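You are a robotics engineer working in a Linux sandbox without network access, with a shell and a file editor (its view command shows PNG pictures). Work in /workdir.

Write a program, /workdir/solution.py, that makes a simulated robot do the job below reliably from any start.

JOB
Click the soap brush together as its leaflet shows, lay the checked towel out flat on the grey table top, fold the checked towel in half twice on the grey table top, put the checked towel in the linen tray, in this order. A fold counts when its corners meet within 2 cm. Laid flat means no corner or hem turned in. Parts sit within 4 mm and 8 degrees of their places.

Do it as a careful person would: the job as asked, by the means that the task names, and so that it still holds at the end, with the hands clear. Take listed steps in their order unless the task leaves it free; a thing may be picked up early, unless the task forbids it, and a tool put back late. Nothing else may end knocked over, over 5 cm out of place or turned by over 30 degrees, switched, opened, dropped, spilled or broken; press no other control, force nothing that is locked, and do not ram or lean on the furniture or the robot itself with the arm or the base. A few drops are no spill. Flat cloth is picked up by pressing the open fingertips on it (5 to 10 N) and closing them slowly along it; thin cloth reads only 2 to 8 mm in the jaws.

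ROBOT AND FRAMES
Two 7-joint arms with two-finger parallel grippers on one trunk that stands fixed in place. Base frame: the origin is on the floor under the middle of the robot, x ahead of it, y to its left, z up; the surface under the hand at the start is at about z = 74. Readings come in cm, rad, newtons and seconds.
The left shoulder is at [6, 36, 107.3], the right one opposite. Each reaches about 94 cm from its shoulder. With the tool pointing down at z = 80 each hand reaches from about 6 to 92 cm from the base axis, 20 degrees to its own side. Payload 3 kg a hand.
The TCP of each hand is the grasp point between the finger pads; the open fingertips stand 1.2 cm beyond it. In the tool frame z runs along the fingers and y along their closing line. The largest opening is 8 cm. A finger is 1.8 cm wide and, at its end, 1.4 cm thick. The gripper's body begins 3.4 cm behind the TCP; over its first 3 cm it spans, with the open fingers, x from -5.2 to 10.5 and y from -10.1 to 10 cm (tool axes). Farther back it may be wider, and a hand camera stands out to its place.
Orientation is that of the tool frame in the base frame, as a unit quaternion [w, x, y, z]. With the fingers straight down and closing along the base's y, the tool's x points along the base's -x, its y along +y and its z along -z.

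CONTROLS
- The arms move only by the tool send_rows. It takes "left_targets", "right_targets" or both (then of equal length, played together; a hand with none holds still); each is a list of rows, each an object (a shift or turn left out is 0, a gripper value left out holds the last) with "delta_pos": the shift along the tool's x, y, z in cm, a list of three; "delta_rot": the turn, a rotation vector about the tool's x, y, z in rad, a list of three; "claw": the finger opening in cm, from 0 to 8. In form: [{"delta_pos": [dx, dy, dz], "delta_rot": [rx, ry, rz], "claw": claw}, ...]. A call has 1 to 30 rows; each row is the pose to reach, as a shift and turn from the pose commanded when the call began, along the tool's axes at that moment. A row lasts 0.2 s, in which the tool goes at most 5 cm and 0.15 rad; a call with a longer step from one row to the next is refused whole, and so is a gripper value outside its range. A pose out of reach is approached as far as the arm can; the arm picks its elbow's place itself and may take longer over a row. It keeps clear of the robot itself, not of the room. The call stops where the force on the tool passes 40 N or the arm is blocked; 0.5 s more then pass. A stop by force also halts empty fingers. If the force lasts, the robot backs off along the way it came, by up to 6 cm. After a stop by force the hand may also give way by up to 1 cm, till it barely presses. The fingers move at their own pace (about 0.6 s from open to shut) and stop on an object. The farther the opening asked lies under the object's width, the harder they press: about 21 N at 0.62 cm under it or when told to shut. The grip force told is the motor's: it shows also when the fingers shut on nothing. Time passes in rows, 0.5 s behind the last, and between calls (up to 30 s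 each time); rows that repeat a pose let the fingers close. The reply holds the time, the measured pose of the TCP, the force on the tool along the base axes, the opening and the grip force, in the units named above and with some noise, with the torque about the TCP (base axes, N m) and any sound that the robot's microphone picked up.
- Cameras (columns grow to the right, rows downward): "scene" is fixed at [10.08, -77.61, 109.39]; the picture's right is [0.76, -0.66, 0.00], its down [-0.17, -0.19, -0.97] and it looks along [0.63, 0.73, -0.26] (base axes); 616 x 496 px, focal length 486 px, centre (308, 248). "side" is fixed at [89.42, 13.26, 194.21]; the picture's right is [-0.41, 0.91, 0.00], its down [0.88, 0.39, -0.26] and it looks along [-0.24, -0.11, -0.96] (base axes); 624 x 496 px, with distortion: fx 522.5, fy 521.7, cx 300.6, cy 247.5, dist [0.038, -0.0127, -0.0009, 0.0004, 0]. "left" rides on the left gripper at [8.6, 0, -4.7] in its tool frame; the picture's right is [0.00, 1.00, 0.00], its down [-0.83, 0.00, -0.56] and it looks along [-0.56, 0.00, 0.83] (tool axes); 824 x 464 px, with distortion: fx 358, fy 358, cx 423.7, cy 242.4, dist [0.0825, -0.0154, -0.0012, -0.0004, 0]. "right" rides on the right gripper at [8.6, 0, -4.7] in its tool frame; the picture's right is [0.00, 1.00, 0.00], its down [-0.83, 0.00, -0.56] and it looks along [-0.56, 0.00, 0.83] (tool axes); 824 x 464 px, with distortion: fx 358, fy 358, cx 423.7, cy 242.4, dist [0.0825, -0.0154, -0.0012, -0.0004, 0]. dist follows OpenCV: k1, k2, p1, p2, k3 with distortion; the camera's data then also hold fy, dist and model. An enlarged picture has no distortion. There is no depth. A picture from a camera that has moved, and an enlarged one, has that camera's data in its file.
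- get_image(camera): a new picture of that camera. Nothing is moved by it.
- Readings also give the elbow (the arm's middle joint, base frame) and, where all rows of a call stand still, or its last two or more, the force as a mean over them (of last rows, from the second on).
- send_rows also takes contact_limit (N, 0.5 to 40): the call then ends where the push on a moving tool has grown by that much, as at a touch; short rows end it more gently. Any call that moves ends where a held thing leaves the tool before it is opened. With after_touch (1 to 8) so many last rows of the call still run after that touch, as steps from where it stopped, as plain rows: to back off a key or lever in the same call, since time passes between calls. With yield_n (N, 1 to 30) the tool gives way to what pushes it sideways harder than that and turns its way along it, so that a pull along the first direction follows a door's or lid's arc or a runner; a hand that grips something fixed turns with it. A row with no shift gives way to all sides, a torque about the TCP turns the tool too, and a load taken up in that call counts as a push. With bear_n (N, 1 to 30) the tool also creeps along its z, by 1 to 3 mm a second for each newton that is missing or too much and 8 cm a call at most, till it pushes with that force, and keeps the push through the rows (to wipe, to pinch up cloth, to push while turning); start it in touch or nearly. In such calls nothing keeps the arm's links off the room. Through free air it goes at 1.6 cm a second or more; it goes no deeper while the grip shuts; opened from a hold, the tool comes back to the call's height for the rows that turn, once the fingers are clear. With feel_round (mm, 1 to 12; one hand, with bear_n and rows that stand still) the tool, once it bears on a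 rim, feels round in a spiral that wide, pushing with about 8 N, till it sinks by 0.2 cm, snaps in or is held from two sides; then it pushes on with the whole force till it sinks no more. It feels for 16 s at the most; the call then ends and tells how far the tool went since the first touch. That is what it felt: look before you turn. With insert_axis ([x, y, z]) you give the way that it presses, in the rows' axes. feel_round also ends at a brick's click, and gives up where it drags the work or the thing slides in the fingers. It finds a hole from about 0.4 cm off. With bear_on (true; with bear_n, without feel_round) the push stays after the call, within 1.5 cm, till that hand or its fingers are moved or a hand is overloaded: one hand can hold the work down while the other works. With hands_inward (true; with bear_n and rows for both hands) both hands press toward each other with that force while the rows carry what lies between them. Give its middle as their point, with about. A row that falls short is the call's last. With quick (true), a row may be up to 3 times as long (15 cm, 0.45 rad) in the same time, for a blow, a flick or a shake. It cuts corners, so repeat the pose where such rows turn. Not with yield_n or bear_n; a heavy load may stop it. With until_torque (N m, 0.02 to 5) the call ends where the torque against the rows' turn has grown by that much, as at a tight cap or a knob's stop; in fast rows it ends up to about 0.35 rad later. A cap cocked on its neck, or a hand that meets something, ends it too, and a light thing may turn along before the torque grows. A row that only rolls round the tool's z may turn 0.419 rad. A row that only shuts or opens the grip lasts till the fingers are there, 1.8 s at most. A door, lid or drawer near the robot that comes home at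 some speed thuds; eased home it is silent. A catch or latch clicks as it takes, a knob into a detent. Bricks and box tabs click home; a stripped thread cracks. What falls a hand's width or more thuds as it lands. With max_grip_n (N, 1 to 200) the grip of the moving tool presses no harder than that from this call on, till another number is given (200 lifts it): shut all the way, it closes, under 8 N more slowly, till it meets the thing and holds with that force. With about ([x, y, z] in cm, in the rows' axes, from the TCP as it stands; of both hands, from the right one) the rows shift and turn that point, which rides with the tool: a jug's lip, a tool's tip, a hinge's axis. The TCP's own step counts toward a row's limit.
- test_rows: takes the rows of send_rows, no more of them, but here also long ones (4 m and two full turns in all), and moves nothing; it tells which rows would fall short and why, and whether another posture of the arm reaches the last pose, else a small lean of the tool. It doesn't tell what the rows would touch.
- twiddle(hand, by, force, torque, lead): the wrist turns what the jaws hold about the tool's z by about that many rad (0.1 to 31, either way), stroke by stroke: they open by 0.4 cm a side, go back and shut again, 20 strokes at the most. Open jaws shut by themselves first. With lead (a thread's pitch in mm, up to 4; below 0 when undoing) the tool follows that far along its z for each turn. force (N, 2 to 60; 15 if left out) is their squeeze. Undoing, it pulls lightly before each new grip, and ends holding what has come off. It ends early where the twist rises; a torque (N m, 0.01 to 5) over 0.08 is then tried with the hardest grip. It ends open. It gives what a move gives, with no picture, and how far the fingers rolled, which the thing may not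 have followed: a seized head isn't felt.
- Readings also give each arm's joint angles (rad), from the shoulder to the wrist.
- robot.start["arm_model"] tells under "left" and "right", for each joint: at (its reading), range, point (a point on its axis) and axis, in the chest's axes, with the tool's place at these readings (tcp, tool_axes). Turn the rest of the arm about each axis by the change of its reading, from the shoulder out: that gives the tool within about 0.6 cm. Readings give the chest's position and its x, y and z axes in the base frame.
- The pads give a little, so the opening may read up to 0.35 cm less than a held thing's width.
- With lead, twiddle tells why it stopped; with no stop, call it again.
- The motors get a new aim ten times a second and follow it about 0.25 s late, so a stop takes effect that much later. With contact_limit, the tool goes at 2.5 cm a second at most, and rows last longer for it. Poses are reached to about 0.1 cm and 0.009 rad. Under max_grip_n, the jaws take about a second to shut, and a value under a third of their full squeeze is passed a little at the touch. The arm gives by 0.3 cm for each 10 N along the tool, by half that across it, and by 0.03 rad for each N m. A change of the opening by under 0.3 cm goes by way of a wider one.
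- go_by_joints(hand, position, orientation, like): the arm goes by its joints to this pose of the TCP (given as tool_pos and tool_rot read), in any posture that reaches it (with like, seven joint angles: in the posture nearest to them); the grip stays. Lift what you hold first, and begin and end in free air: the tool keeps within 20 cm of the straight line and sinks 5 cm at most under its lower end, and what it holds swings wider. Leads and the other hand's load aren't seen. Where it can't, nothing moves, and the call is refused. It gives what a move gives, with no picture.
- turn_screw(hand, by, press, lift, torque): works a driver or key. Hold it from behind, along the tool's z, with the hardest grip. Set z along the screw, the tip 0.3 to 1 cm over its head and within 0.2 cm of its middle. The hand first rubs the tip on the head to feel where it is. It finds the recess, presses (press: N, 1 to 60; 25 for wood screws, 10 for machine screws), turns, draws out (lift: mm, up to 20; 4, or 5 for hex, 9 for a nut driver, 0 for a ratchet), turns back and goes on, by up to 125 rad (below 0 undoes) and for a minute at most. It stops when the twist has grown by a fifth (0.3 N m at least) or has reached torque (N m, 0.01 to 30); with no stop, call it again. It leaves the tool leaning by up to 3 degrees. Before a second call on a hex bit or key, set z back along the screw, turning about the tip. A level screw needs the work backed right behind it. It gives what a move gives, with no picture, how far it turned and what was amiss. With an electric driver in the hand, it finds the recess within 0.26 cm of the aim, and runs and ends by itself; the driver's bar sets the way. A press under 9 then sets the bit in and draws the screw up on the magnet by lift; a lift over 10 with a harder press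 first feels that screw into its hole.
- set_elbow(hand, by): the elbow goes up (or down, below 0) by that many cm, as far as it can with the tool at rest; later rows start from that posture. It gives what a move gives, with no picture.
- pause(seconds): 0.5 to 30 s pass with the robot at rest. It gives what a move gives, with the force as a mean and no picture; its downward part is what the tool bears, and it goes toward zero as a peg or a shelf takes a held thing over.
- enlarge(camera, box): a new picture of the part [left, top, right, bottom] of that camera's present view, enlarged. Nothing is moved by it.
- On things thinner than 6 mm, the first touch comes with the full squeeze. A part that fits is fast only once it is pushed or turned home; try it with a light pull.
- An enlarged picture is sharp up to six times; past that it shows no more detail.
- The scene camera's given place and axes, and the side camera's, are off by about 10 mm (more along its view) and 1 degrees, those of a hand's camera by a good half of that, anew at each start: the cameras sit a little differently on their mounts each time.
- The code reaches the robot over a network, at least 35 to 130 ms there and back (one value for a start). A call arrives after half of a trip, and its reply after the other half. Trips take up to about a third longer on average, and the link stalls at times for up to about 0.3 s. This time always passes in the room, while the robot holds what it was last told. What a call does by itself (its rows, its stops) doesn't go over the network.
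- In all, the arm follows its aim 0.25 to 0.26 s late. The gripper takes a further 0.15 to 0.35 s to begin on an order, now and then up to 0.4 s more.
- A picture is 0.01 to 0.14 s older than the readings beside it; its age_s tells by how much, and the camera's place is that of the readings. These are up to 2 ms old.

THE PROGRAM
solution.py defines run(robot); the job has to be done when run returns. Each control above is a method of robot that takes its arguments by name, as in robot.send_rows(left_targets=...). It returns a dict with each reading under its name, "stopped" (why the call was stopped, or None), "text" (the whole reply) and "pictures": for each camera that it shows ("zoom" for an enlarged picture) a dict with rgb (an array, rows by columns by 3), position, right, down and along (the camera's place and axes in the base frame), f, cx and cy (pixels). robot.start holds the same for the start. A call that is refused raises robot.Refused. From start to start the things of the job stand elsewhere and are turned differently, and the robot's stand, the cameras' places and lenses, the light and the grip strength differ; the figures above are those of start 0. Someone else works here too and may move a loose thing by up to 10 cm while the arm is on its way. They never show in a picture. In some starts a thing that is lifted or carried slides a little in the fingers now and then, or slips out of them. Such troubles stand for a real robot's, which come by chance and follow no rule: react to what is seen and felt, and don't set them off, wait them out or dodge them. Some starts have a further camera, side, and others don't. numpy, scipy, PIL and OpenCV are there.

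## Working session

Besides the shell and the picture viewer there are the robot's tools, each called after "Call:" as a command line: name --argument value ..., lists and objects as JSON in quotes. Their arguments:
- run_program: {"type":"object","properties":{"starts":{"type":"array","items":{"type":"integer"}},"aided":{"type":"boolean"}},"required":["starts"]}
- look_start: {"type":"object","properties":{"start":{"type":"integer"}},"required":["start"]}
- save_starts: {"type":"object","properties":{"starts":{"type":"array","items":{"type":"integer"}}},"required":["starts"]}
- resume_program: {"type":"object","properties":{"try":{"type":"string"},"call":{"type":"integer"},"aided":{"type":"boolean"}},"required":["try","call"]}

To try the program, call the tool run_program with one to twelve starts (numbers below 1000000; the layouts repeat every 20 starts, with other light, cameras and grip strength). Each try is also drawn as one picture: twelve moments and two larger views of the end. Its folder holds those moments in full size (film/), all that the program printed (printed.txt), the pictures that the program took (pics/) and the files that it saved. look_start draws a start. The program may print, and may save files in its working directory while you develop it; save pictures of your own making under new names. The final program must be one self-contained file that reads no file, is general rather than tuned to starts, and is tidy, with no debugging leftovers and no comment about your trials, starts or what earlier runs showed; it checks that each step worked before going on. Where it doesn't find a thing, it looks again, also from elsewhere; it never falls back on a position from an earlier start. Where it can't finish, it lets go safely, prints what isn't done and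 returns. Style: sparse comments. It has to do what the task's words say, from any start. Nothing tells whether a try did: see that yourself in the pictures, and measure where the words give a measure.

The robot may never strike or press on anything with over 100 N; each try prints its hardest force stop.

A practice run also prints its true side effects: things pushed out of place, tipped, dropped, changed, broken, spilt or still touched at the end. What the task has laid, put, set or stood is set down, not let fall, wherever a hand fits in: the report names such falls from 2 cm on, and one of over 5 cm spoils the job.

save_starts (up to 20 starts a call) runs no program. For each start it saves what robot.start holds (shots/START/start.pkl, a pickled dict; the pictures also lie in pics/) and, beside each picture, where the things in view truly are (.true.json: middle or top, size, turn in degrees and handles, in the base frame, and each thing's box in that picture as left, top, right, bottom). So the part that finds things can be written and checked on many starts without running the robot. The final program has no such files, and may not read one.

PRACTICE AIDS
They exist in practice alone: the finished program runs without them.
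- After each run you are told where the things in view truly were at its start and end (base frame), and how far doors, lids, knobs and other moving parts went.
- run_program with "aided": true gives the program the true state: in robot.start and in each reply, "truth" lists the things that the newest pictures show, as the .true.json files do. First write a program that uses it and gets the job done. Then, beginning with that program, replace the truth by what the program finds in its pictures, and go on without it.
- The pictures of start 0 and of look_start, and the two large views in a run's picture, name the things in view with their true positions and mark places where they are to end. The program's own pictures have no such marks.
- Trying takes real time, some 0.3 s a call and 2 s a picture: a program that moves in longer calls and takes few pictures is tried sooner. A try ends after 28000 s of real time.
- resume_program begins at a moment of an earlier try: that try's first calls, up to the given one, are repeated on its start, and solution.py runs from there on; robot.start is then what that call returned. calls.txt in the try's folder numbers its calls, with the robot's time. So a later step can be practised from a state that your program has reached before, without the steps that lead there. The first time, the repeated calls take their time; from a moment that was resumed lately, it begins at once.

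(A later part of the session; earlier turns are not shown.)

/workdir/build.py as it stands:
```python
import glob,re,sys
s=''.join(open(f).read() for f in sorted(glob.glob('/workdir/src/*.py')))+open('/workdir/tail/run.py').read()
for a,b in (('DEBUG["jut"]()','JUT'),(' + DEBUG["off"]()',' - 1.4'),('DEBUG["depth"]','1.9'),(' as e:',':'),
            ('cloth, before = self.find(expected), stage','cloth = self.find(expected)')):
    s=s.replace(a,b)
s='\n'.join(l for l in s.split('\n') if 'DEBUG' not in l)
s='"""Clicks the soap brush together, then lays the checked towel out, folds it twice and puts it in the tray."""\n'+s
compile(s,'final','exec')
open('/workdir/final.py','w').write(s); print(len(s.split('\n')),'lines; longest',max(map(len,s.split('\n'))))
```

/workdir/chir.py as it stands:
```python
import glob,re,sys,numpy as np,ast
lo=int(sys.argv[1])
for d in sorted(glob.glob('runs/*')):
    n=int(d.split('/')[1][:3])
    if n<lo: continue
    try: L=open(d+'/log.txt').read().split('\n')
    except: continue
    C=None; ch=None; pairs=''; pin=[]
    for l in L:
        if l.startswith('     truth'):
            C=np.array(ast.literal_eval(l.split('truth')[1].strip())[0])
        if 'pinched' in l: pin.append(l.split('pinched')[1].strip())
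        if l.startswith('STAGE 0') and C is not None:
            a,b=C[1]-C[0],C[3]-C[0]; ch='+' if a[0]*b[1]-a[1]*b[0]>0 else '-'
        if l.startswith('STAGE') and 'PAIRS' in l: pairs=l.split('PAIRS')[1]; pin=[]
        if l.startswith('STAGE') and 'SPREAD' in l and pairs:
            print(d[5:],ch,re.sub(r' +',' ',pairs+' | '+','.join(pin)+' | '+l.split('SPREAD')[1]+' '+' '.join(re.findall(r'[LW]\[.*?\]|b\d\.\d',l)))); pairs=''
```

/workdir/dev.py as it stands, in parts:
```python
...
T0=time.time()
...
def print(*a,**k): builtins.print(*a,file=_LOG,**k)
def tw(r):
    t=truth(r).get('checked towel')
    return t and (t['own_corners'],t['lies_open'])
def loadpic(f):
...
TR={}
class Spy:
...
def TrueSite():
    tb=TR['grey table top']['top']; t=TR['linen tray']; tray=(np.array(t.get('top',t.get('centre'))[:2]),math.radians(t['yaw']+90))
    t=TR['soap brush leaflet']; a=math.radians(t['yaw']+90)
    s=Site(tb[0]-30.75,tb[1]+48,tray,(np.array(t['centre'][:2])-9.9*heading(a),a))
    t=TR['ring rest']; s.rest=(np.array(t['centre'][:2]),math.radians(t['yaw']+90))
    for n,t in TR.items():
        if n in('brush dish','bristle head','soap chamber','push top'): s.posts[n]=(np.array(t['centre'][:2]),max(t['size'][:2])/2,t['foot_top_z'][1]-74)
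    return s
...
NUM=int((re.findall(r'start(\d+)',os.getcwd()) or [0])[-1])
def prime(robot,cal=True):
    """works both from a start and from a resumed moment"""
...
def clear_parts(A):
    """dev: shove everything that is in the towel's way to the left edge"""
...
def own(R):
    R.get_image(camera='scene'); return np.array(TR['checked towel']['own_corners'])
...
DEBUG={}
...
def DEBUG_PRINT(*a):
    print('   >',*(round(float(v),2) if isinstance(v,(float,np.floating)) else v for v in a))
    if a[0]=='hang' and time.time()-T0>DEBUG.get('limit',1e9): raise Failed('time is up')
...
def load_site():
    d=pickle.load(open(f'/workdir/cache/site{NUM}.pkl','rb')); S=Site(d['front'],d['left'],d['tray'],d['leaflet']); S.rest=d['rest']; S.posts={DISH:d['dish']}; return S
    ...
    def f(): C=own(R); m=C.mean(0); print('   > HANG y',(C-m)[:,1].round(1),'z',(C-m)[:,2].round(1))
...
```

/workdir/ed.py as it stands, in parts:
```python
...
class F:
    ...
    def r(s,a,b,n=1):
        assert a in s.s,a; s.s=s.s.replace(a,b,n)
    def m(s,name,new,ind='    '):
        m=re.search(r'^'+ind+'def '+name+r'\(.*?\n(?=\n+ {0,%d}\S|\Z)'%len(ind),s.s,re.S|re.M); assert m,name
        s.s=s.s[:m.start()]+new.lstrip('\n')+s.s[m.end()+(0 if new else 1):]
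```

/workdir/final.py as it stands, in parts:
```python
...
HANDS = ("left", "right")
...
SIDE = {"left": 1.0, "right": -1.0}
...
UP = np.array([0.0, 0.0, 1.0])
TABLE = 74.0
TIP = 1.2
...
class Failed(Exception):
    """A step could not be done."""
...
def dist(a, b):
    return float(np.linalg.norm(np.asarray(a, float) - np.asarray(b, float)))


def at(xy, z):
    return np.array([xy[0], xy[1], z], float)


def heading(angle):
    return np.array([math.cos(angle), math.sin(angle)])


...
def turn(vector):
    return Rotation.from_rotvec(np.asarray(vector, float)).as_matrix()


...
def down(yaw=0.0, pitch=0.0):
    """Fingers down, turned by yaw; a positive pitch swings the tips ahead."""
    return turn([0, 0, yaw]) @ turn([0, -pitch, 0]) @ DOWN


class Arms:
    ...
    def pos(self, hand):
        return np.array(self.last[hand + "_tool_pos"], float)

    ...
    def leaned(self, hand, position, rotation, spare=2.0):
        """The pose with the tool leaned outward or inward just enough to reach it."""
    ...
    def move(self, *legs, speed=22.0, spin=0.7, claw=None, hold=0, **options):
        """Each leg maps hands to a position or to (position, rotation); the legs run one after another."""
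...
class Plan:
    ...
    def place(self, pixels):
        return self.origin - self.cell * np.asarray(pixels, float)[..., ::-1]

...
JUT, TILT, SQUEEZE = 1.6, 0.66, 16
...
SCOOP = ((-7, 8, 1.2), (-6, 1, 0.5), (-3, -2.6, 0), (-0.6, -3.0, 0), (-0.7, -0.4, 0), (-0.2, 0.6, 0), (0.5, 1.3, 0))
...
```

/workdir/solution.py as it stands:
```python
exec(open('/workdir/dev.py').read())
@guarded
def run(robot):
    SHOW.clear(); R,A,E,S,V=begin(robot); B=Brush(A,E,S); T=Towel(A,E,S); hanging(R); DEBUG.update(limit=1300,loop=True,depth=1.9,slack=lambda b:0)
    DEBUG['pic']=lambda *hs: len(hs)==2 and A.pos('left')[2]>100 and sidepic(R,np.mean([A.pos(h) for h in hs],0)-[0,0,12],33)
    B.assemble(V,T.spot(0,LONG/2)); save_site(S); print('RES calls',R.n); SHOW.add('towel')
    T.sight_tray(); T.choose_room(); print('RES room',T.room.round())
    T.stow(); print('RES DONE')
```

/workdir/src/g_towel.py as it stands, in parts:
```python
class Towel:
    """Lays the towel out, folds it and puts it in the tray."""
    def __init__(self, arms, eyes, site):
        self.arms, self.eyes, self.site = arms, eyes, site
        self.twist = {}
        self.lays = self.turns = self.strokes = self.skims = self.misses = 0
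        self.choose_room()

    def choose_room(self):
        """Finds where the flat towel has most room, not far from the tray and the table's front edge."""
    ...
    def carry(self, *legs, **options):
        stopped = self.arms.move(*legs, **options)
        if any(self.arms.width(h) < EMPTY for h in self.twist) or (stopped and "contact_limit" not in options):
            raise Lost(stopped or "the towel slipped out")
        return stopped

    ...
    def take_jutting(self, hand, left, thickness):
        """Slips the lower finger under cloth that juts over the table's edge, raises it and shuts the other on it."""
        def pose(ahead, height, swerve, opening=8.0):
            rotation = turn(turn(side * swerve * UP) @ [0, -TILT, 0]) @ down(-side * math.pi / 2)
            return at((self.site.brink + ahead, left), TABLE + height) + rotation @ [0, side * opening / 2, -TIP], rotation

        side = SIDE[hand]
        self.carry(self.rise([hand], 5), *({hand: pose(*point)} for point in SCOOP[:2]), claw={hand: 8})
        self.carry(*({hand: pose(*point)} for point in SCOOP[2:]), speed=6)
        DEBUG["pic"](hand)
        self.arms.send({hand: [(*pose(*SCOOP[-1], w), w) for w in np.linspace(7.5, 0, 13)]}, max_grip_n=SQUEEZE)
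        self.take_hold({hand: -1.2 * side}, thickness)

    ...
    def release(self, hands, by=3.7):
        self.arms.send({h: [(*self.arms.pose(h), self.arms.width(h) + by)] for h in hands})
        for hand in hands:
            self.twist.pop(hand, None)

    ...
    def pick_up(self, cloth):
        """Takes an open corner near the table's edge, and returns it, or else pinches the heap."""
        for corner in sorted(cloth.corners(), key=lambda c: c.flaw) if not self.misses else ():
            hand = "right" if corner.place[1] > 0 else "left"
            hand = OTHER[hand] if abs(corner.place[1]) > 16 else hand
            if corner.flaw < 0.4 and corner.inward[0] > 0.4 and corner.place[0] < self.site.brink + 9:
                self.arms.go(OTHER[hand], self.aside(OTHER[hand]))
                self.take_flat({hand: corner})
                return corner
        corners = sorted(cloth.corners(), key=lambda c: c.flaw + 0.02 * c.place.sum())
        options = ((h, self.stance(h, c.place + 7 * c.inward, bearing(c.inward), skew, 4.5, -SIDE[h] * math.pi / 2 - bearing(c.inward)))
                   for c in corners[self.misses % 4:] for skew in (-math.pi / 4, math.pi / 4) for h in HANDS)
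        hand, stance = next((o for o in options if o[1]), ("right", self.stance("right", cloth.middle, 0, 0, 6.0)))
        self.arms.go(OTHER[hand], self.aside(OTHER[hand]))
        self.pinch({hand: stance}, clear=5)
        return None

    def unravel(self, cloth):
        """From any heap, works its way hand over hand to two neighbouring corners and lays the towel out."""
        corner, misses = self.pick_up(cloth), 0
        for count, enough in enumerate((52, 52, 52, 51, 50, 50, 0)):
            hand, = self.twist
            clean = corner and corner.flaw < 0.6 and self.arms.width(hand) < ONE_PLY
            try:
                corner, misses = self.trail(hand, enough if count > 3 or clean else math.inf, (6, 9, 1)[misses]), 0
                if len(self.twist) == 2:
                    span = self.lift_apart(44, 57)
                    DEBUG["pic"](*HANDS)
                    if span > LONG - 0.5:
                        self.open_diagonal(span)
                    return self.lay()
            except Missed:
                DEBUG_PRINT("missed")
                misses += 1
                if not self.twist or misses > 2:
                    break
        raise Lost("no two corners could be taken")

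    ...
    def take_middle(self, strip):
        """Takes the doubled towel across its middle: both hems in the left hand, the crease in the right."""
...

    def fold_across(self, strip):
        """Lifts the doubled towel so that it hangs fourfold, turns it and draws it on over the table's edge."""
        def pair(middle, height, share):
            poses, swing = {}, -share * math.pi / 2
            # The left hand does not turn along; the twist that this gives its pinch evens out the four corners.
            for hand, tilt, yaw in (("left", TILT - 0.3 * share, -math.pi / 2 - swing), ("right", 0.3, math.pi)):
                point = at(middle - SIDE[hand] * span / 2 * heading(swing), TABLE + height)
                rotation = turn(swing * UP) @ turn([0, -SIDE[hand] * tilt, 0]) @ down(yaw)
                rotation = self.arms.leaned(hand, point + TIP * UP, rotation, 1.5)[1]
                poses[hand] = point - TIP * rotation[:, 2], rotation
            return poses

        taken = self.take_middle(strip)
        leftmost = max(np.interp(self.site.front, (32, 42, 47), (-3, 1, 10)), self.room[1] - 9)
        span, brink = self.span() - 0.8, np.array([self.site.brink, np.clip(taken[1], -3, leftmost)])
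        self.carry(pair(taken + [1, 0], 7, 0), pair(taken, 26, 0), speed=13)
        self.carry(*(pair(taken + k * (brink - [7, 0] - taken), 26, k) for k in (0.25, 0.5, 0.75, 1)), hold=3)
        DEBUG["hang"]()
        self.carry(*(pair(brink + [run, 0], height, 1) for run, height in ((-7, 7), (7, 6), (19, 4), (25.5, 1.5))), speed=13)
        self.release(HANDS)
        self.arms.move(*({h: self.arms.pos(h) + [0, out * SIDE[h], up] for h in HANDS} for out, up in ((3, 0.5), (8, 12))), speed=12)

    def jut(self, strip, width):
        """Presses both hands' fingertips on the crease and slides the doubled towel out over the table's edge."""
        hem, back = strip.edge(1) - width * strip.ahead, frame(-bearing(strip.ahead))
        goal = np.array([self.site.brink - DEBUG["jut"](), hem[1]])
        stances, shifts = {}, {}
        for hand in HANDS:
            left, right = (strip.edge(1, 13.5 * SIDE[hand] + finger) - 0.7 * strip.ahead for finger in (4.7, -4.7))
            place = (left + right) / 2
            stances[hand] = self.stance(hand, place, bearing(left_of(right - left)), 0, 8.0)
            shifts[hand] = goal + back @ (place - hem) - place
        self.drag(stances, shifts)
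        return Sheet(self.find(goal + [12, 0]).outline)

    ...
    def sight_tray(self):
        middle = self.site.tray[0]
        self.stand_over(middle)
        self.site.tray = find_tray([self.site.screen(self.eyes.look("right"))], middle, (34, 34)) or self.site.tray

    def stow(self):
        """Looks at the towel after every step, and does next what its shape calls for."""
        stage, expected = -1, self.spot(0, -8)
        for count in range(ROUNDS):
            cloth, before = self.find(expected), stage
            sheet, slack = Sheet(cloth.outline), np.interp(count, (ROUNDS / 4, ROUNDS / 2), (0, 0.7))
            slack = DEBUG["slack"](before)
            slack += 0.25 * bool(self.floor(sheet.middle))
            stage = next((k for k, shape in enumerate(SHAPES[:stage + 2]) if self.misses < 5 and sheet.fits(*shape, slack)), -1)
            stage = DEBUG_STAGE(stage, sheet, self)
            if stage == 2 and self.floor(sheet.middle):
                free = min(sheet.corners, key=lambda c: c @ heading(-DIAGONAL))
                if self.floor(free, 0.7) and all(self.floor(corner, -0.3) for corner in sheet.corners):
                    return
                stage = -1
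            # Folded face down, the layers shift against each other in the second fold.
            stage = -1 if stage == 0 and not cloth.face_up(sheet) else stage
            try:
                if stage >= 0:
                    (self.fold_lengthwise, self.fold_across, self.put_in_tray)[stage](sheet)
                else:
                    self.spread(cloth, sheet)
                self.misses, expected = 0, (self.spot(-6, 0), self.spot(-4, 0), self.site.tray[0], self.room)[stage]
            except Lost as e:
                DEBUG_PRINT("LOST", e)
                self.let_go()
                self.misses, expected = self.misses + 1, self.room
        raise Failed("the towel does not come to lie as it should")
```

```bash
cd /workdir && cat > e1.py <<'E'
from ed import F
import re
old=open('src_ctx15/g_towel.py').read()
fa=old[old.index('    def fold_across'):old.index('    def jut(')].rstrip()+'\n'
with F('g_towel') as f:
    f.m('fold_across',fa)
    f.r('(6, 9, 1)[misses]','(1, 8, 4)[misses]')
    f.r('''        self.carry(*({hand: pose(*point)} for point in SCOOP[2:]), speed=6)
''','''        if self.arms.move(*({hand: pose(*point)} for point in SCOOP[2:]), speed=6):
            DEBUG_PRINT("rescoop")
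            self.carry(*({hand: pose(*point)} for point in (SCOOP[1], SCOOP[0], (-7, 8, 2.0), SCOOP[0], (-6, 1, 0.7))))
            self.carry(*({hand: pose(ahead, height, 0.3 * (height < 0))} for ahead, height, _ in SCOOP[2:]), speed=6)
''')
    f.r('''        self.lays = self.turns''','''        self.folded = False
        self.lays = self.turns''')
    f.r('key=lambda c: c.flaw) if not self.misses else ():','key=lambda c: c.flaw) if not (self.misses or self.folded) else ():')
    f.r('key=lambda c: c.flaw + 0.02 * c.place.sum())','key=lambda c: c.flaw + c.place @ ([1, -1] if self.folded else [0.02, 0.02]))')
    f.r('''            try:
                if stage >= 0:''','''            self.folded = before >= 0
            try:
                if stage >= 0:''')
E
python3 e1.py; cat > exp5.py <<'E'
exec(open('/workdir/dev.py').read())
LOW=lambda t,r:((-7,7,t,0),(7,6,t,r),(19,4,t,r),(25.5,1.5,min(t,0.66),r/2))
HIGH=lambda r,h=8.5,t=1.1:((-7,h+0.5,0.66,r/2),(7,h,t,r),(25-0.35*h,h,t,r),(24.5,1.5,0.4,r/2))
DRAWS={'low':LOW(0.66,0),'high':HIGH(0),'high.5':HIGH(0.5),'high1':HIGH(1.0),'low.4':LOW(0.66,0.4),'high1.57':HIGH(1.57,9),'high1.2':HIGH(1.2,9),'mid1.57':HIGH(1.57,7,0.8),'mid.8':HIGH(0.8,6,0.8),'low-.3':LOW(0.66,-0.3)}
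def fold_across(self,strip):
    A=self.arms; R=A.robot; DEBUG['limit']=0
    def pair(middle,height,share,slant=TILT,roll=0.0):
        poses,swing={},-share*math.pi/2
        for hand,tilt,yaw in (("left",slant,-math.pi/2+roll),("right",0.3,math.pi)):
            point=at(middle-SIDE[hand]*span/2*heading(swing),TABLE+height)
            rotation=turn(swing*UP)@turn([0,-SIDE[hand]*tilt,0])@down(yaw)
            rotation=A.leaned(hand,point+TIP*UP,rotation,1.5)[1]
            poses[hand]=point-TIP*rotation[:,2],rotation
        return poses
    C=np.array(TR['checked towel']['own_corners']); left=[0,1] if C[0,1]>C[2,1] else [3,2]; right=[3-k for k in left]
    o=int(left[0]==0); order=[left[o],left[1-o],right[1-o],right[o]]
    def show(tag):
        C=own(R)[order]; m=C.mean(0)
        print('   > V',tag,'x',(C-m)[:,0].round(1),'y',(C-m)[:,1].round(1),*(['z',(C-m)[:,2].round(1)] if tag=='hang' else []),round(max(dist(a,b) for a in C for b in C),1))
    mid=NUM%4==3; DEBUG['offs']=[0.1 if mid else -1.4]
    names=['high1.57','mid1.57','high1.2','high1.57'] if mid else ['low','high','high.5','low.4','low'] if NUM%2 else ['high.5','low','high','low-.3','low']
    taken=self.take_middle(strip)
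    leftmost=max(np.interp(self.site.front,(32,42,47),(-3,1,10)),self.room[1]-9)
    span,brink=self.span()-0.8,np.array([self.site.brink,np.clip(taken[1],-3,leftmost)])
    self.carry(pair(taken+[1,0],7,0),pair(taken,26,0),speed=13)
    self.carry(*(pair(taken+k*(brink-[7,0]-taken),26,k) for k in (0.25,0.5,0.75,1)),hold=3); show('hang')
    for i,name in enumerate(names):
        if i: self.carry(pair(brink+[12,0],27,1),pair(brink+[-7,0],27,1),hold=3)
        self.carry(*(pair(brink+[run,0],h,1,t,r) for run,h,t,r in DRAWS[name]),speed=13); show(name)
        if time.time()-T0>1200: break
    self.release(HANDS)
    A.move(*({h:A.pos(h)+[0,out*SIDE[h],up] for h in HANDS} for out,up in ((3,0.5),(8,12))),speed=12)
    DEBUG['limit']=1180; DEBUG['done']=1
Towel.fold_across=fold_across
_ds=DEBUG_STAGE
def DEBUG_STAGE(stage,h,T):
    s=_ds(stage,h,T)
    if DEBUG.get('done') and s<2: raise Failed('done')
    return s
@guarded
def run(robot):
    R,A,E=prime(robot); clear_parts(A); S=load_site(); S.posts=TrueSite().posts; T=Towel(A,E,S); SHOW.add('joints')
    DEBUG.update(limit=760,depth=1.9,slack=lambda b:0)
    T.sight_tray(); T.choose_room(); print('RES room',T.room.round())
    T.stow(); print('RES DONE')
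E
cp exp5.py solution.py; python3 -c "exec(open('solution.py').read())"; python3 build.py
```

```text
1652 lines; longest 139
```

Call:
run_program --starts '[152,153,136,140,164,157,150,134,145,171,147,155]' --aided true

```text
start 152: the program ran to its end; ended at 403 s after 172 calls; force stops 1, the hardest at 42 N; side effects: none; picture: runs/174_start152/film.png
truly, at the start (base frame, cm): brush dish middle [61.7, 17.0, 75.0], turned -73.0 degrees; bristle head middle [41.1, 31.4, 76.1], turned 17.0 degrees; brush seal middle [61.0, 30.9, 74.9], turned -119.0 degrees; soap chamber middle [49.0, 22.4, 76.2], turned 15.0 degrees; push top middle [38.1, 16.8, 74.9], turned -37.0 degrees; checked towel middle [52.1, -12.5, 76.0], its own corners [[48.8, -0.5, 74.1], [56.5, -8.1, 74.1], [57.7, -10.4, 74.1], [43.0, -16.4, 76.5]], 22% lying open; grey table top top [62.8, -9.8, 74.0], turned -90.0 degrees; linen tray top [51.4, -40.0, 74.6], turned -82.0 degrees; ring rest middle [61.0, 30.9, 74.3], turned -119.0 degrees; linen tray middle [51.4, -40.0, 75.4], turned -82.0 degrees; soap brush leaflet middle [82.7, 6.7, 87.3], turned -90.0 degrees
truly, at the end (base frame, cm): brush dish middle [51.9, 26.5, 75.0], turned -74.0 degrees; bristle head middle [41.1, 31.4, 76.1], turned 17.0 degrees; brush seal middle [61.0, 30.9, 74.9], turned -119.0 degrees; soap chamber middle [49.0, 35.0, 76.2], turned 12.0 degrees; push top middle [37.1, 35.7, 74.9], turned -37.0 degrees; checked towel middle [47.7, -0.6, 74.4], its own corners [[37.2, 8.8, 74.4], [37.3, 8.9, 74.2], [37.3, 8.1, 74.2], [38.3, 8.5, 74.1]], 26% lying open; grey table top top [62.8, -9.8, 74.0], turned -90.0 degrees; linen tray top [51.4, -40.0, 74.6], turned -82.0 degrees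; ring rest middle [61.0, 30.9, 74.3], turned -119.0 degrees; soap brush leaflet middle [82.7, 6.7, 87.3], turned -90.0 degrees

start 153: the program ran to its end; ended at 340 s after 147 calls; force stops 1, the hardest at 40 N; side effects: check towel is still touched; picture: runs/174_start153/film.png
truly, at the start (base frame, cm): brush dish middle [72.5, 10.5, 75.0], turned 166.0 degrees; bristle head middle [57.8, 26.5, 76.1], turned 105.0 degrees; brush seal middle [70.1, 29.9, 74.9], turned -86.0 degrees; soap chamber middle [55.2, 14.9, 76.2], turned 111.0 degrees; push top middle [72.6, 22.2, 74.9], turned -84.0 degrees; checked towel middle [66.5, -9.0, 75.9], its own corners [[59.8, 0.8, 74.1], [69.3, -4.4, 74.2], [73.1, -6.2, 74.8], [59.3, -23.0, 74.1]], 24% lying open; grey table top top [72.8, -9.8, 74.0], turned -90.0 degrees; linen tray top [72.3, -42.4, 74.6], turned -93.0 degrees; ring rest middle [70.1, 29.9, 74.3], turned -86.0 degrees; linen tray middle [72.3, -42.4, 75.4], turned -93.0 degrees
truly, at the end (base frame, cm): brush dish middle [47.7, 32.5, 75.0], turned 169.0 degrees; bristle head middle [57.8, 26.5, 76.1], turned 105.0 degrees; brush seal middle [70.1, 29.9, 74.9], turned -86.0 degrees; soap chamber middle [52.3, 15.4, 76.2], turned 107.0 degrees; push top middle [71.3, 20.8, 74.9], turned -85.0 degrees; checked towel middle [48.6, 6.8, 103.1], its own corners [[49.1, 6.0, 134.4], [45.9, 2.2, 103.1], [50.1, 10.3, 76.5], [52.0, 3.3, 87.9]], 9% lying open; grey table top top [72.8, -9.8, 74.0], turned -90.0 degrees; linen tray top [72.3, -42.4, 74.6], turned -93.0 degrees; ring rest middle [70.1, 29.9, 74.3], turned -86.0 degrees

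start 136: the program ran to its end; ended at 378 s after 164 calls; force stops 0; side effects: none; picture: runs/174_start136/film.png
truly, at the start (base frame, cm): brush dish middle [70.4, 36.5, 75.0], turned -102.0 degrees; bristle head middle [57.2, 30.4, 76.1], turned -48.0 degrees; brush seal middle [81.8, 43.0, 74.9], turned -111.0 degrees; soap chamber middle [70.4, 25.1, 76.2], turned 56.0 degrees; push top middle [51.4, 44.2, 74.9], turned -26.0 degrees; checked towel middle [67.7, -0.6, 75.9], its own corners [[59.9, 7.8, 74.1], [69.4, 3.6, 74.1], [71.4, 5.4, 74.1], [60.2, -8.5, 75.6]], 21% lying open; grey table top top [77.7, 5.2, 74.0], turned -90.0 degrees; linen tray top [69.7, -29.5, 74.6], turned -95.0 degrees; linen tray middle [69.7, -29.5, 75.4], turned -95.0 degrees
truly, at the end (base frame, cm): brush dish middle [63.3, 43.3, 75.0], turned -101.0 degrees; bristle head middle [57.2, 50.2, 76.1], turned -45.0 degrees; brush seal middle [81.8, 43.0, 74.9], turned -111.0 degrees; soap chamber middle [85.0, 28.3, 76.2], turned 10.0 degrees; push top middle [51.4, 44.2, 74.9], turned -26.0 degrees; checked towel middle [65.3, 9.1, 74.1], its own corners [[83.4, -13.5, 74.1], [49.8, -15.1, 74.1], [47.8, 32.0, 74.1], [81.3, 33.4, 74.2]], 100% lying open; grey table top top [77.7, 5.2, 74.0], turned -90.0 degrees; linen tray top [69.7, -29.5, 74.6], turned -95.0 degrees; ring rest middle [81.8, 43.0, 74.3], turned -111.0 degrees

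start 140: the program ran to its end; ended at 351 s after 147 calls; force stops 0; side effects: check towel is still touched; picture: runs/174_start140/film.png
truly, at the start (base frame, cm): brush dish middle [67.5, 29.7, 75.0], turned 58.0 degrees; bristle head middle [55.7, 48.4, 76.1], turned 150.0 degrees; brush seal middle [65.6, 45.6, 74.9], turned -81.0 degrees; soap chamber middle [46.5, 46.3, 76.2], turned 35.0 degrees; push top middle [47.4, 16.8, 74.9], turned 119.0 degrees; checked towel middle [63.9, 3.9, 75.8], its own corners [[53.0, 9.6, 74.1], [64.1, 10.3, 74.2], [66.4, 9.8, 74.1], [68.1, -10.3, 74.1]], 23% lying open; grey table top top [72.7, 5.2, 74.0], turned -90.0 degrees; linen tray top [72.1, -29.3, 74.6], turned -92.0 degrees; linen tray middle [72.1, -29.3, 75.4], turned -92.0 degrees; ring rest middle [65.6, 45.6, 74.3], turned -81.0 degrees
truly, at the end (base frame, cm): brush dish middle [56.7, 39.4, 75.0], turned 57.0 degrees; bristle head middle [55.3, 48.3, 76.1], turned 153.0 degrees; brush seal middle [65.6, 45.6, 74.9], turned -81.0 degrees; soap chamber middle [46.5, 46.3, 76.2], turned 35.0 degrees; push top middle [61.7, 51.0, 74.9], turned 119.0 degrees; checked towel middle [49.9, -1.7, 103.8], its own corners [[46.5, -3.5, 76.8], [42.9, -2.4, 90.9], [49.7, -1.5, 135.3], [53.6, 4.7, 103.4]], 7% lying open; grey table top top [72.7, 5.2, 74.0], turned -90.0 degrees; linen tray top [72.1, -29.3, 74.6], turned -92.0 degrees; linen tray middle [72.1, -29.3, 75.4], turned -92.0 degrees

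start 164: the program ran to its end; ended at 306 s after 135 calls; force stops 0; side effects: check towel is still touched; picture: runs/174_start164/film.png
truly, at the start (base frame, cm): brush dish middle [63.4, 21.5, 75.0], turned 88.0 degrees; bristle head middle [53.5, 21.8, 76.1], turned -37.0 degrees; brush seal middle [78.5, 33.5, 74.9], turned -71.0 degrees; soap chamber middle [78.4, 17.1, 76.2], turned 43.0 degrees; push top middle [53.9, 32.2, 74.9], turned -134.0 degrees; checked towel middle [63.7, -10.8, 75.8], its own corners [[57.9, 0.3, 74.1], [67.0, -5.0, 74.1], [70.3, -6.8, 74.5], [52.8, -26.2, 74.3]], 25% lying open; grey table top top [77.8, -4.8, 74.0], turned -90.0 degrees; linen tray top [78.8, -36.9, 74.6], turned -101.0 degrees; ring rest middle [78.5, 33.5, 74.3], turned -71.0 degrees; linen tray middle [78.8, -36.9, 75.4], turned -101.0 degrees
truly, at the end (base frame, cm): brush dish middle [62.7, 38.5, 75.0], turned 88.0 degrees; bristle head middle [53.1, 39.9, 76.1], turned -37.0 degrees; brush seal middle [78.5, 33.5, 74.9], turned -71.0 degrees; soap chamber middle [78.3, 40.0, 76.2], turned 41.0 degrees; push top middle [53.9, 32.2, 74.9], turned -134.0 degrees; checked towel middle [54.3, -7.9, 109.8], its own corners [[55.3, -0.4, 121.3], [51.0, -4.2, 123.7], [56.3, -9.9, 86.2], [53.6, -11.5, 84.9]], 10% lying open; grey table top top [77.8, -4.8, 74.0], turned -90.0 degrees; linen tray top [78.8, -36.9, 74.6], turned -101.0 degrees; linen tray middle [78.8, -36.9, 75.4], turned -101.0 degrees
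truly, parts that move: door lever turns from 0 (shut) to 40 (open) degrees: -0 at the start, -0 to -0 on the way, -0 at the end

start 157: the program ran to its end; ended at 442 s after 191 calls; force stops 2, the hardest at 40 N; side effects: none; picture: runs/174_start157/film.png
truly, at the start (base frame, cm): brush dish middle [73.2, 23.5, 75.0], turned -95.0 degrees; bristle head middle [54.5, 17.8, 76.1], turned 143.0 degrees; brush seal middle [85.6, 38.4, 74.9], turned -89.0 degrees; soap chamber middle [59.7, 34.0, 76.2], turned 148.0 degrees; push top middle [66.3, 13.4, 74.9], turned -175.0 degrees; checked towel middle [64.7, -4.4, 76.1], its own corners [[61.7, 7.0, 74.1], [68.6, -0.7, 74.2], [70.2, -0.5, 74.6], [58.1, -3.2, 74.7]], 20% lying open; grey table top top [77.8, -4.8, 74.0], turned -90.0 degrees; linen tray top [67.7, -40.3, 74.6], turned -91.0 degrees; linen tray middle [67.7, -40.3, 75.4], turned -91.0 degrees
truly, at the end (base frame, cm): brush dish middle [73.6, 38.4, 75.0], turned -92.0 degrees; bristle head middle [53.9, 40.3, 76.1], turned 143.0 degrees; brush seal middle [85.6, 38.4, 74.9], turned -89.0 degrees; soap chamber middle [59.7, 34.0, 76.2], turned 148.0 degrees; push top middle [65.9, 41.0, 74.9], turned -174.0 degrees; checked towel middle [62.6, -0.8, 74.4], its own corners [[51.8, 8.2, 74.4], [51.9, 8.1, 74.3], [51.8, 7.7, 74.2], [53.1, 8.4, 74.1]], 26% lying open; grey table top top [77.8, -4.8, 74.0], turned -90.0 degrees; linen tray top [67.7, -40.3, 74.6], turned -91.0 degrees; soap brush leaflet middle [93.9, 7.3, 87.3], turned -90.0 degrees

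start 150: the program ran to its end; ended at 380 s after 160 calls; force stops 0; side effects: none; picture: runs/174_start150/film.png
truly, at the start (base frame, cm): brush dish middle [52.5, 22.1, 75.0], turned -77.0 degrees; bristle head middle [60.2, 7.0, 76.1], turned -24.0 degrees; brush seal middle [62.1, 33.2, 74.9], turned -78.0 degrees; soap chamber middle [38.2, 12.2, 76.2], turned 28.0 degrees; push top middle [34.7, 24.3, 74.9], turned 58.0 degrees; checked towel middle [55.9, -7.8, 76.0], its own corners [[52.2, 2.9, 74.1], [59.6, -4.5, 74.2], [62.4, -5.7, 74.1], [44.7, -15.4, 74.5]], 21% lying open; grey table top top [62.7, -9.8, 74.0], turned -90.0 degrees; linen tray top [53.2, -42.1, 74.6], turned -87.0 degrees; ring rest middle [62.1, 33.2, 74.3], turned -78.0 degrees; linen tray middle [53.2, -42.1, 75.4], turned -87.0 degrees; soap brush leaflet middle [79.9, 11.9, 87.3], turned -88.0 degrees
truly, at the end (base frame, cm): brush dish middle [44.7, 30.7, 75.0], turned -79.0 degrees; bristle head middle [52.9, 35.6, 76.1], turned -25.0 degrees; brush seal middle [62.1, 33.2, 74.9], turned -78.0 degrees; soap chamber middle [38.1, 34.8, 76.2], turned 29.0 degrees; push top middle [34.7, 24.3, 74.9], turned 58.0 degrees; checked towel middle [47.3, -4.7, 74.3], its own corners [[58.1, -28.5, 74.3], [55.4, -26.0, 74.7], [51.0, 16.7, 74.2], [58.1, 18.8, 74.3]], 58% lying open; grey table top top [62.7, -9.8, 74.0], turned -90.0 degrees; linen tray top [53.2, -42.1, 74.6], turned -87.0 degrees; ring rest middle [62.1, 33.2, 74.3], turned -78.0 degrees; soap brush leaflet middle [79.9, 11.9, 87.3], turned -88.0 degrees

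start 134: the program ran to its end; ended at 446 s after 198 calls; force stops 2, the hardest at 40 N; side effects: none; picture: runs/174_start134/film.png
truly, at the start (base frame, cm): brush dish middle [61.7, 20.5, 75.0], turned -95.0 degrees; bristle head middle [71.4, 17.2, 76.1], turned -105.0 degrees; brush seal middle [74.2, 35.4, 74.9], turned -91.0 degrees; soap chamber middle [51.3, 5.6, 76.2], turned 163.0 degrees; push top middle [47.4, 13.2, 74.9], turned -37.0 degrees; checked towel middle [65.8, -6.9, 76.0], its own corners [[58.6, 2.8, 74.1], [68.3, -2.5, 74.1], [71.8, -4.0, 74.7], [56.8, -15.8, 74.2]], 21% lying open; grey table top top [67.8, -9.8, 74.0], turned -90.0 degrees; linen tray top [63.1, -42.5, 74.6], turned -80.0 degrees; linen tray middle [63.1, -42.5, 75.4], turned -80.0 degrees; ring rest middle [74.2, 35.4, 74.3], turned -91.0 degrees
truly, at the end (base frame, cm): brush dish middle [43.0, 29.7, 75.0], turned -94.0 degrees; bristle head middle [65.9, 35.2, 76.1], turned -105.0 degrees; brush seal middle [74.2, 35.4, 74.9], turned -91.0 degrees; soap chamber middle [53.1, 35.2, 76.2], turned 164.0 degrees; push top middle [46.8, 36.3, 74.9], turned -37.0 degrees; checked towel middle [52.0, -2.3, 74.5], its own corners [[41.1, 6.9, 74.3], [41.1, 6.6, 74.1], [41.1, 6.0, 74.1], [42.6, 6.7, 74.1]], 25% lying open; grey table top top [67.8, -9.8, 74.0], turned -90.0 degrees; linen tray top [63.1, -42.5, 74.6], turned -80.0 degrees; ring rest middle [74.2, 35.4, 74.3], turned -91.0 degrees; soap brush leaflet middle [88.4, 10.2, 87.3], turned -90.0 degrees

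start 145: the program ran to its end; ended at 348 s after 151 calls; force stops 1, the hardest at 40 N; side effects: none; picture: runs/174_start145/film.png
truly, at the start (base frame, cm): brush dish middle [61.5, 17.7, 75.0], turned 159.0 degrees; bristle head middle [50.2, 21.5, 76.1], turned 52.0 degrees; brush seal middle [67.0, 28.6, 74.9], turned -81.0 degrees; soap chamber middle [55.0, 32.7, 76.2], turned 15.0 degrees; push top middle [47.0, 30.4, 74.9], turned 92.0 degrees; checked towel middle [62.7, -11.6, 75.9], its own corners [[57.5, -0.4, 74.1], [66.8, -5.5, 74.1], [69.7, -9.0, 75.5], [54.5, -26.4, 74.1]], 26% lying open; grey table top top [67.8, -9.8, 74.0], turned -90.0 degrees; linen tray top [59.5, -42.8, 74.6], turned -85.0 degrees; linen tray middle [59.5, -42.8, 75.4], turned -85.0 degrees; ring rest middle [67.0, 28.6, 74.3], turned -81.0 degrees; soap brush leaflet middle [85.5, 11.1, 87.3], turned -86.0 degrees
truly, at the end (base frame, cm): brush dish middle [57.8, 24.6, 75.0], turned 156.0 degrees; bristle head middle [43.0, 35.1, 76.1], turned 52.0 degrees; brush seal middle [67.0, 28.6, 74.9], turned -81.0 degrees; soap chamber middle [55.0, 32.7, 76.2], turned 15.0 degrees; push top middle [47.0, 30.4, 74.9], turned 92.0 degrees; checked towel middle [51.8, -1.5, 74.4], its own corners [[41.4, 7.6, 74.7], [41.4, 7.5, 74.1], [41.1, 6.9, 74.1], [41.9, 7.4, 74.1]], 26% lying open; grey table top top [67.8, -9.8, 74.0], turned -90.0 degrees; linen tray top [59.5, -42.8, 74.6], turned -85.0 degrees; ring rest middle [67.0, 28.6, 74.3], turned -81.0 degrees; soap brush leaflet middle [85.5, 11.1, 87.3], turned -86.0 degrees

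start 171: the program ran to its end; ended at 279 s after 131 calls; force stops 0; side effects: none; picture: runs/174_start171/film.png
truly, at the start (base frame, cm): brush dish middle [62.4, 49.7, 75.0], turned 35.0 degrees; bristle head middle [50.2, 36.5, 76.1], turned -31.0 degrees; brush seal middle [81.9, 43.8, 74.9], turned -75.0 degrees; soap chamber middle [62.7, 23.9, 76.2], turned -55.0 degrees; push top middle [58.0, 32.3, 74.9], turned 65.0 degrees; checked towel middle [64.7, 3.2, 75.9], its own corners [[60.0, 14.9, 74.1], [68.7, 8.9, 74.1], [71.5, 7.3, 74.1], [55.9, -5.2, 74.1]], 22% lying open; grey table top top [77.7, 5.2, 74.0], turned -90.0 degrees; linen tray top [72.5, -24.1, 74.6], turned -93.0 degrees; ring rest middle [81.9, 43.8, 74.3], turned -75.0 degrees; linen tray middle [72.5, -24.1, 75.4], turned -93.0 degrees
truly, at the end (base frame, cm): brush dish middle [62.1, 49.7, 75.0], turned 35.0 degrees; bristle head middle [77.8, 49.9, 76.1], turned -30.0 degrees; brush seal middle [81.9, 43.8, 74.9], turned -75.0 degrees; soap chamber middle [71.0, 50.1, 76.2], turned -56.0 degrees; push top middle [53.9, 51.0, 74.9], turned 65.0 degrees; checked towel middle [72.1, 3.6, 75.1], its own corners [[60.8, 23.6, 74.1], [70.0, -3.9, 74.1], [56.9, 1.5, 74.2], [79.4, -1.9, 74.1]], 30% lying open; grey table top top [77.7, 5.2, 74.0], turned -90.0 degrees; linen tray top [72.5, -24.1, 74.6], turned -93.0 degrees; ring rest middle [81.9, 43.8, 74.3], turned -75.0 degrees
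truly, parts that move: door lever turns from 0 (shut) to 40 (open) degrees: -0 at the start, -0 to -0 on the way, -0 at the end

start 147: the program ran to its end; ended at 399 s after 175 calls; force stops 1, the hardest at 40 N; side effects: none; picture: runs/174_start147/film.png
truly, at the start (base frame, cm): brush dish middle [74.1, 18.9, 75.0], turned -115.0 degrees; bristle head middle [67.2, 31.6, 76.1], turned 54.0 degrees; brush seal middle [69.2, 41.2, 74.9], turned -70.0 degrees; soap chamber middle [56.0, 25.5, 76.2], turned 154.0 degrees; push top middle [46.1, 40.2, 74.9], turned -130.0 degrees; checked towel middle [67.2, -0.8, 75.9], its own corners [[64.6, 11.1, 74.1], [71.6, 3.0, 74.2], [73.4, 2.3, 74.1], [58.5, -7.0, 74.1]], 21% lying open; grey table top top [72.7, 0.2, 74.0], turned -90.0 degrees; linen tray top [62.2, -29.9, 74.6], turned -85.0 degrees; linen tray middle [62.2, -29.9, 75.4], turned -85.0 degrees; ring rest middle [69.2, 41.2, 74.3], turned -70.0 degrees; soap brush leaflet middle [93.4, 20.2, 87.3], turned -90.0 degrees
truly, at the end (base frame, cm): brush dish middle [52.7, 36.4, 75.0], turned -115.0 degrees; bristle head middle [61.2, 39.8, 76.1], turned 54.0 degrees; brush seal middle [69.2, 41.2, 74.9], turned -70.0 degrees; soap chamber middle [56.0, 45.2, 76.2], turned 154.0 degrees; push top middle [46.1, 40.2, 74.9], turned -130.0 degrees; checked towel middle [55.6, 2.3, 74.4], its own corners [[46.8, 12.8, 74.3], [46.4, 12.2, 74.1], [44.6, 10.8, 74.6], [44.5, 10.6, 74.1]], 27% lying open; grey table top top [72.7, 0.2, 74.0], turned -90.0 degrees; linen tray top [62.2, -29.9, 74.6], turned -85.0 degrees; ring rest middle [69.2, 41.2, 74.3], turned -70.0 degrees

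start 155: the program ran to its end; ended at 318 s after 137 calls; force stops 0; side effects: check towel is still touched; picture: runs/174_start155/film.png
truly, at the start (base frame, cm): brush dish middle [60.9, 15.5, 75.0], turned -157.0 degrees; bristle head middle [49.3, 25.2, 76.1], turned 86.0 degrees; brush seal middle [59.8, 30.5, 74.9], turned -100.0 degrees; soap chamber middle [70.2, 27.8, 76.2], turned 66.0 degrees; push top middle [47.9, 35.1, 74.9], turned 42.0 degrees; checked towel middle [57.9, -9.4, 75.7], its own corners [[52.3, 1.6, 74.1], [60.8, -4.2, 74.1], [63.6, -3.5, 74.1], [50.3, -20.5, 74.4]], 24% lying open; grey table top top [72.7, -4.8, 74.0], turned -90.0 degrees; linen tray top [73.7, -39.0, 74.6], turned -87.0 degrees; ring rest middle [59.8, 30.5, 74.3], turned -100.0 degrees; linen tray middle [73.7, -39.0, 75.4], turned -87.0 degrees
truly, at the end (base frame, cm): brush dish middle [62.0, 38.7, 75.0], turned -160.0 degrees; bristle head middle [52.0, 40.1, 76.1], turned 86.0 degrees; brush seal middle [59.8, 30.5, 74.9], turned -100.0 degrees; soap chamber middle [70.2, 27.8, 76.2], turned 66.0 degrees; push top middle [47.9, 35.1, 74.9], turned 42.0 degrees; checked towel middle [49.3, -11.7, 104.2], its own corners [[55.7, -19.8, 88.5], [43.5, -7.7, 77.5], [60.0, -18.9, 106.6], [50.6, -11.4, 134.5]], 13% lying open; grey table top top [72.7, -4.8, 74.0], turned -90.0 degrees; linen tray top [73.7, -39.0, 74.6], turned -87.0 degrees; linen tray middle [73.7, -39.0, 75.4], turned -87.0 degrees
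```

```bash
cd /workdir; python3 seq.py 174;  python3 chir.py 174; grep "> V" runs/174_*/log.txt | sed 's/runs.174_start//;s/.log.txt: *> V//' | tr -s ' '; grep -hE "stopped|rescoop" runs/174_*/log.txt | grep -v LOST | cut -c1-200
```

```text
== 174_start134 1028 | @026 o.21 ; U@122 S0 a1.00 b0.3 d-0.4 ; @129 S0 a1.01 b0.3 d-0.4 ; TO@155 S0 a1.02 b0.3 d-0.3 ; @166 S1 ; !stopped in row 22 (lef@197 S2 sp1.7
== 174_start136 877 | @021 a.22 b4.2 ; U@091 a.97 b0.5 d1.4 ; TO@114 a1.02 b0.4 d0.3 ; sm@121 a1.03 b0.4 d0.6 ; sm@128 a1.01 b1.6 d1.6 ; sk@134 o.98 d0.4 ; TO@157 S0 a1.01 b0.3 d-0.4 ; @164 o1.0 d-0.4
== 174_start140 895 | @016 o.23 ; U+!the hand fell short of@059 o.29
== 174_start145 843 | @016 o.26 ; U@088 S0 a.99 b0.5 d0.1 ; TO@112 S0 a1.01 b0.3 d-0.4 ; @123 S1 ; !stopped in row 22 (lef@150 S2 sp1.0
== 174_start147 1001 | @021 a.22 b2.3 ; U@092 S0 a1.01 b0.4 d-0.3 ; @099 S0 a1.01 b0.4 d-0.4 ; TO@123 S0 a1.02 b0.4 d-0.6 ; @134 S1 ; @174 sp3.2 ; <run_path>.Failed: done
== 174_start150 884 | @021 o.21 ; U@112 a.90 b1.2 d3.7 ; TO@136 S0 a1.01 b0.2 d-0.2 ; TO+!the hand fell short of@160 a.58 b0.6
== 174_start152 976 | @021 a.22 b4.4 ; U+m+U@131 S0 a1.01 b0.3 d-0.2 ; @142 S1 ; !stopped in row 22 (lef@171 S2 sp1.2
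== 174_start153 784 | @021 o.24 ; U@108 o.96 d2.9 ; !the hand fell short of@122 o.96 d3.4
== 174_start155 823 | @016 o.24 ; U@092 o.4
== 174_start157 975 | @021 o.2 ; U@094 S0 a1.00 b0.5 d-0.4 ; @101 a1.01 b0.4 d-0.4 ; TO+!the hand fell short of@120 a.93 b0.2 d-0.4 ; @127 S0 a1.01 b0.4 d-0.5 ; TO@152 S0 a1.01 b0.3 d-0.3 ; @163 S1 ; !stopped in row 22 (lef@190 S2 sp1.5
== 174_start164 780 | @021 o.25 ; U@073 S0 a1.00 b0.5 d-0.2 ; @084 a.51 b1.2 ; TO@109 a.40 b0.9
== 174_start171 767 | @021 a.22 b4.3 ; U+m+U+m+U+!the hand fell short of@131 o.3
174_start134 +  L23 [0.2 0. ] [0.3 0.4] | l 0.24,r 0.28 | 1.7 x[-0.4 -0.4 -0.4 1.1] y[ 0.4 0. -0.5 0.2] L[23.7 24.1] W[16.9 16.7] b0.7
174_start145 +  L23 [ 0.3 -0.2] [0.2 0.2] | l 0.27,r 0.5 | 1.0 x[-0.1 -0.1 -0.4 0.4] y[ 0.2 0.2 -0.4 0.1] L[23.9 23.5] W[16.9 16.9] b0.6
174_start147 +  L23 [ 0.6 -0.2] [0.2 0.1] | l 0.3,r 0.47 | 3.2 x[ 1.2 0.8 -1. -1.1] y[ 1.2 0.6 -0.8 -1. ] L[23.9 23.6] W[18.4 16.8] b1.5
174_start152 +  L23 [0.1 0.1] [0.1 0.1] | l 0.27,r 0.45 | 1.2 x[-0.3 -0.2 -0.2 0.8] y[ 0.2 0.3 -0.5 -0.1] L[23.9 23.8] W[16.9 16.9] b0.6
174_start157 +  L23 [ 0.6 -0.1] [0.3 0.4] | l 0.27,r 0.47 | 1.5 x[-0.4 -0.2 -0.4 1. ] y[ 0.1 0. -0.4 0.3] L[24.3 24.2] W[16.7 17. ] b0.8
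134 hang x [ 0.9 -0.9 -0.1 0. ] y [-2. -1.5 1. 2.4] z [-1.4 -1.7 1.2 2.1] 5.7
134 high.5 x [ 0.1 -1.3 0.5 0.6] y [-0.8 -1.8 1. 1.5] 3.9
145 hang x [ 1.3 -0.5 -0.1 -0.6] y [-1.1 -1.4 0.7 1.8] z [-1.3 -2. 1.5 1.8] 5.0
147 hang x [ 1.8 -0.6 0. -1.3] y [ 0.6 0. -1.1 0.5] z [ 0.5 -0.1 -0.5 0.1] 3.1
147 high1.57 x [-1. -0.9 0.7 1.2] y [-1.1 -1.1 0.7 1.6] 3.5
147 mid1.57 x [-0.8 -0.7 0.5 1.1] y [-0.7 -0.7 0.3 1.1] 2.7
147 high1.2 x [-0.5 -0.5 0.3 0.6] y [-0.5 -0.4 0.3 0.7] 1.7
147 high1.57 x [-1. -0.9 0.8 1.2] y [-1. -0.9 0.6 1.2] 3.1
152 hang x [ 0.2 -0.1 0.5 -0.5] y [-1.9 -1.8 1.3 2.5] z [-1.7 -2. 1.5 2.1] 6.0
152 high.5 x [-0. -1.1 0.6 0.6] y [-0.8 -1.8 1.2 1.3] 3.5
157 hang x [ 1.5 -1.5 0.4 -0.3] y [-1. -1.3 0.3 1.9] z [-1.3 -1.8 1.2 1.8] 5.0
8 [20|18.8] clear_parts l:[53.1,35.3,76.7] w5.11 g25 F[0,-1,0] stops so far: 1, the hardest at 40 N stopped in row 11 (left hand): the force on the tool passed its limit at 40 N (the readings are from
192 [1015|433.2] fold_across<stow l:[60.8,3.8,76.9] w0.26 g18 F[0,0,0] r:[60.7,-9.3,76.8] w0.28 g19 F[0,1,0] stops so far: 2, the hardest at 40 N stopped in row 22 (left hand): the force on the tool p
3 [6|7.2] clear_parts l:[70.0,39.2,82.7] w0.69 g0 F[0,3,0] stopped in row 7 (left hand): the held thing left the tool; the commanded pose is now the measured one [-0.1,0.6,0.1,1.9,-0.1,0.7,-1.6]
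145 [831|334.5] fold_across<stow l:[60.3,3.8,76.9] w0.27 g16 F[1,0,-1] r:[60.2,-9.2,77.0] w0.48 g15 F[0,1,-1] stops so far: 1, the hardest at 40 N stopped in row 22 (left hand): the force on the tool 
3 [7|8.1] clear_parts l:[55.9,45.2,76.6] w5.12 g23 F[1,0,0] stops so far: 1, the hardest at 40 N stopped in row 9 (left hand): the force on the tool passed its limit at 40 N (the readings are from aft
167 [963|394.4] fold_across<stow l:[56.2,3.8,76.8] w0.27 g17 F[2,0,2] r:[56.5,-9.0,76.8] w0.44 g17 F[0,1,0] stops so far: 1, the hardest at 42 N stopped in row 22 (left hand): the force on the tool pa
2 [5|4.9] clear_parts l:[72.7,22.1,77.1] w0.58 g1 F[2,0,1] stops so far: 1, the hardest at 40 N stopped in row 1 (left hand): the force on the tool passed its limit at 40 N (the readings are from afte
8 [13|16.1] clear_parts l:[54.9,30.4,82.5] w0.0 g12 F[0,3,-1] stops so far: 1, the hardest at 40 N stopped in row 8 (left hand): the held thing left the tool; the commanded pose is now the measured on
13 [23|25.6] clear_parts l:[43.1,32.3,77.2] w0.0 g19 F[0,0,1] stops so far: 1, the hardest at 40 N stopped in row 12 (left hand): the held thing left the tool; the commanded pose is now the measured o
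   > rescoop
2 [6|7.3] clear_parts l:[66.5,13.2,75.4] w3.54 g18 F[1,0,0] stopped in row 1 (left hand): the held thing left the tool; the commanded pose is now the measured one [-0.0,0.8,0.4,1.8,-0.5,0.6,-0.9]
8 [18|21.2] clear_parts l:[53.9,40.1,78.1] w3.53 g20 F[0,0,1] stops so far: 1, the hardest at 40 N stopped in row 10 (left hand): the force on the tool passed its limit at 40 N (the readings are from 
   > rescoop
185 [960|428.2] fold_across<stow l:[71.3,4.4,76.9] w0.27 g18 F[1,-1,1] r:[71.3,-9.2,76.8] w0.41 g17 F[0,0,-1] stops so far: 2, the hardest at 40 N stopped in row 22 (left hand): the force on the tool 
57 [319|117.5] slide<drag l:[58.7,8.6,75.6] w0.58 g0 F[0,0,0] stopped in row 2 (left hand): the held thing left the tool; the commanded pose is now the measured one [0.3,0.7,0.1,2.0,-0.2,0.5,0.3]
```

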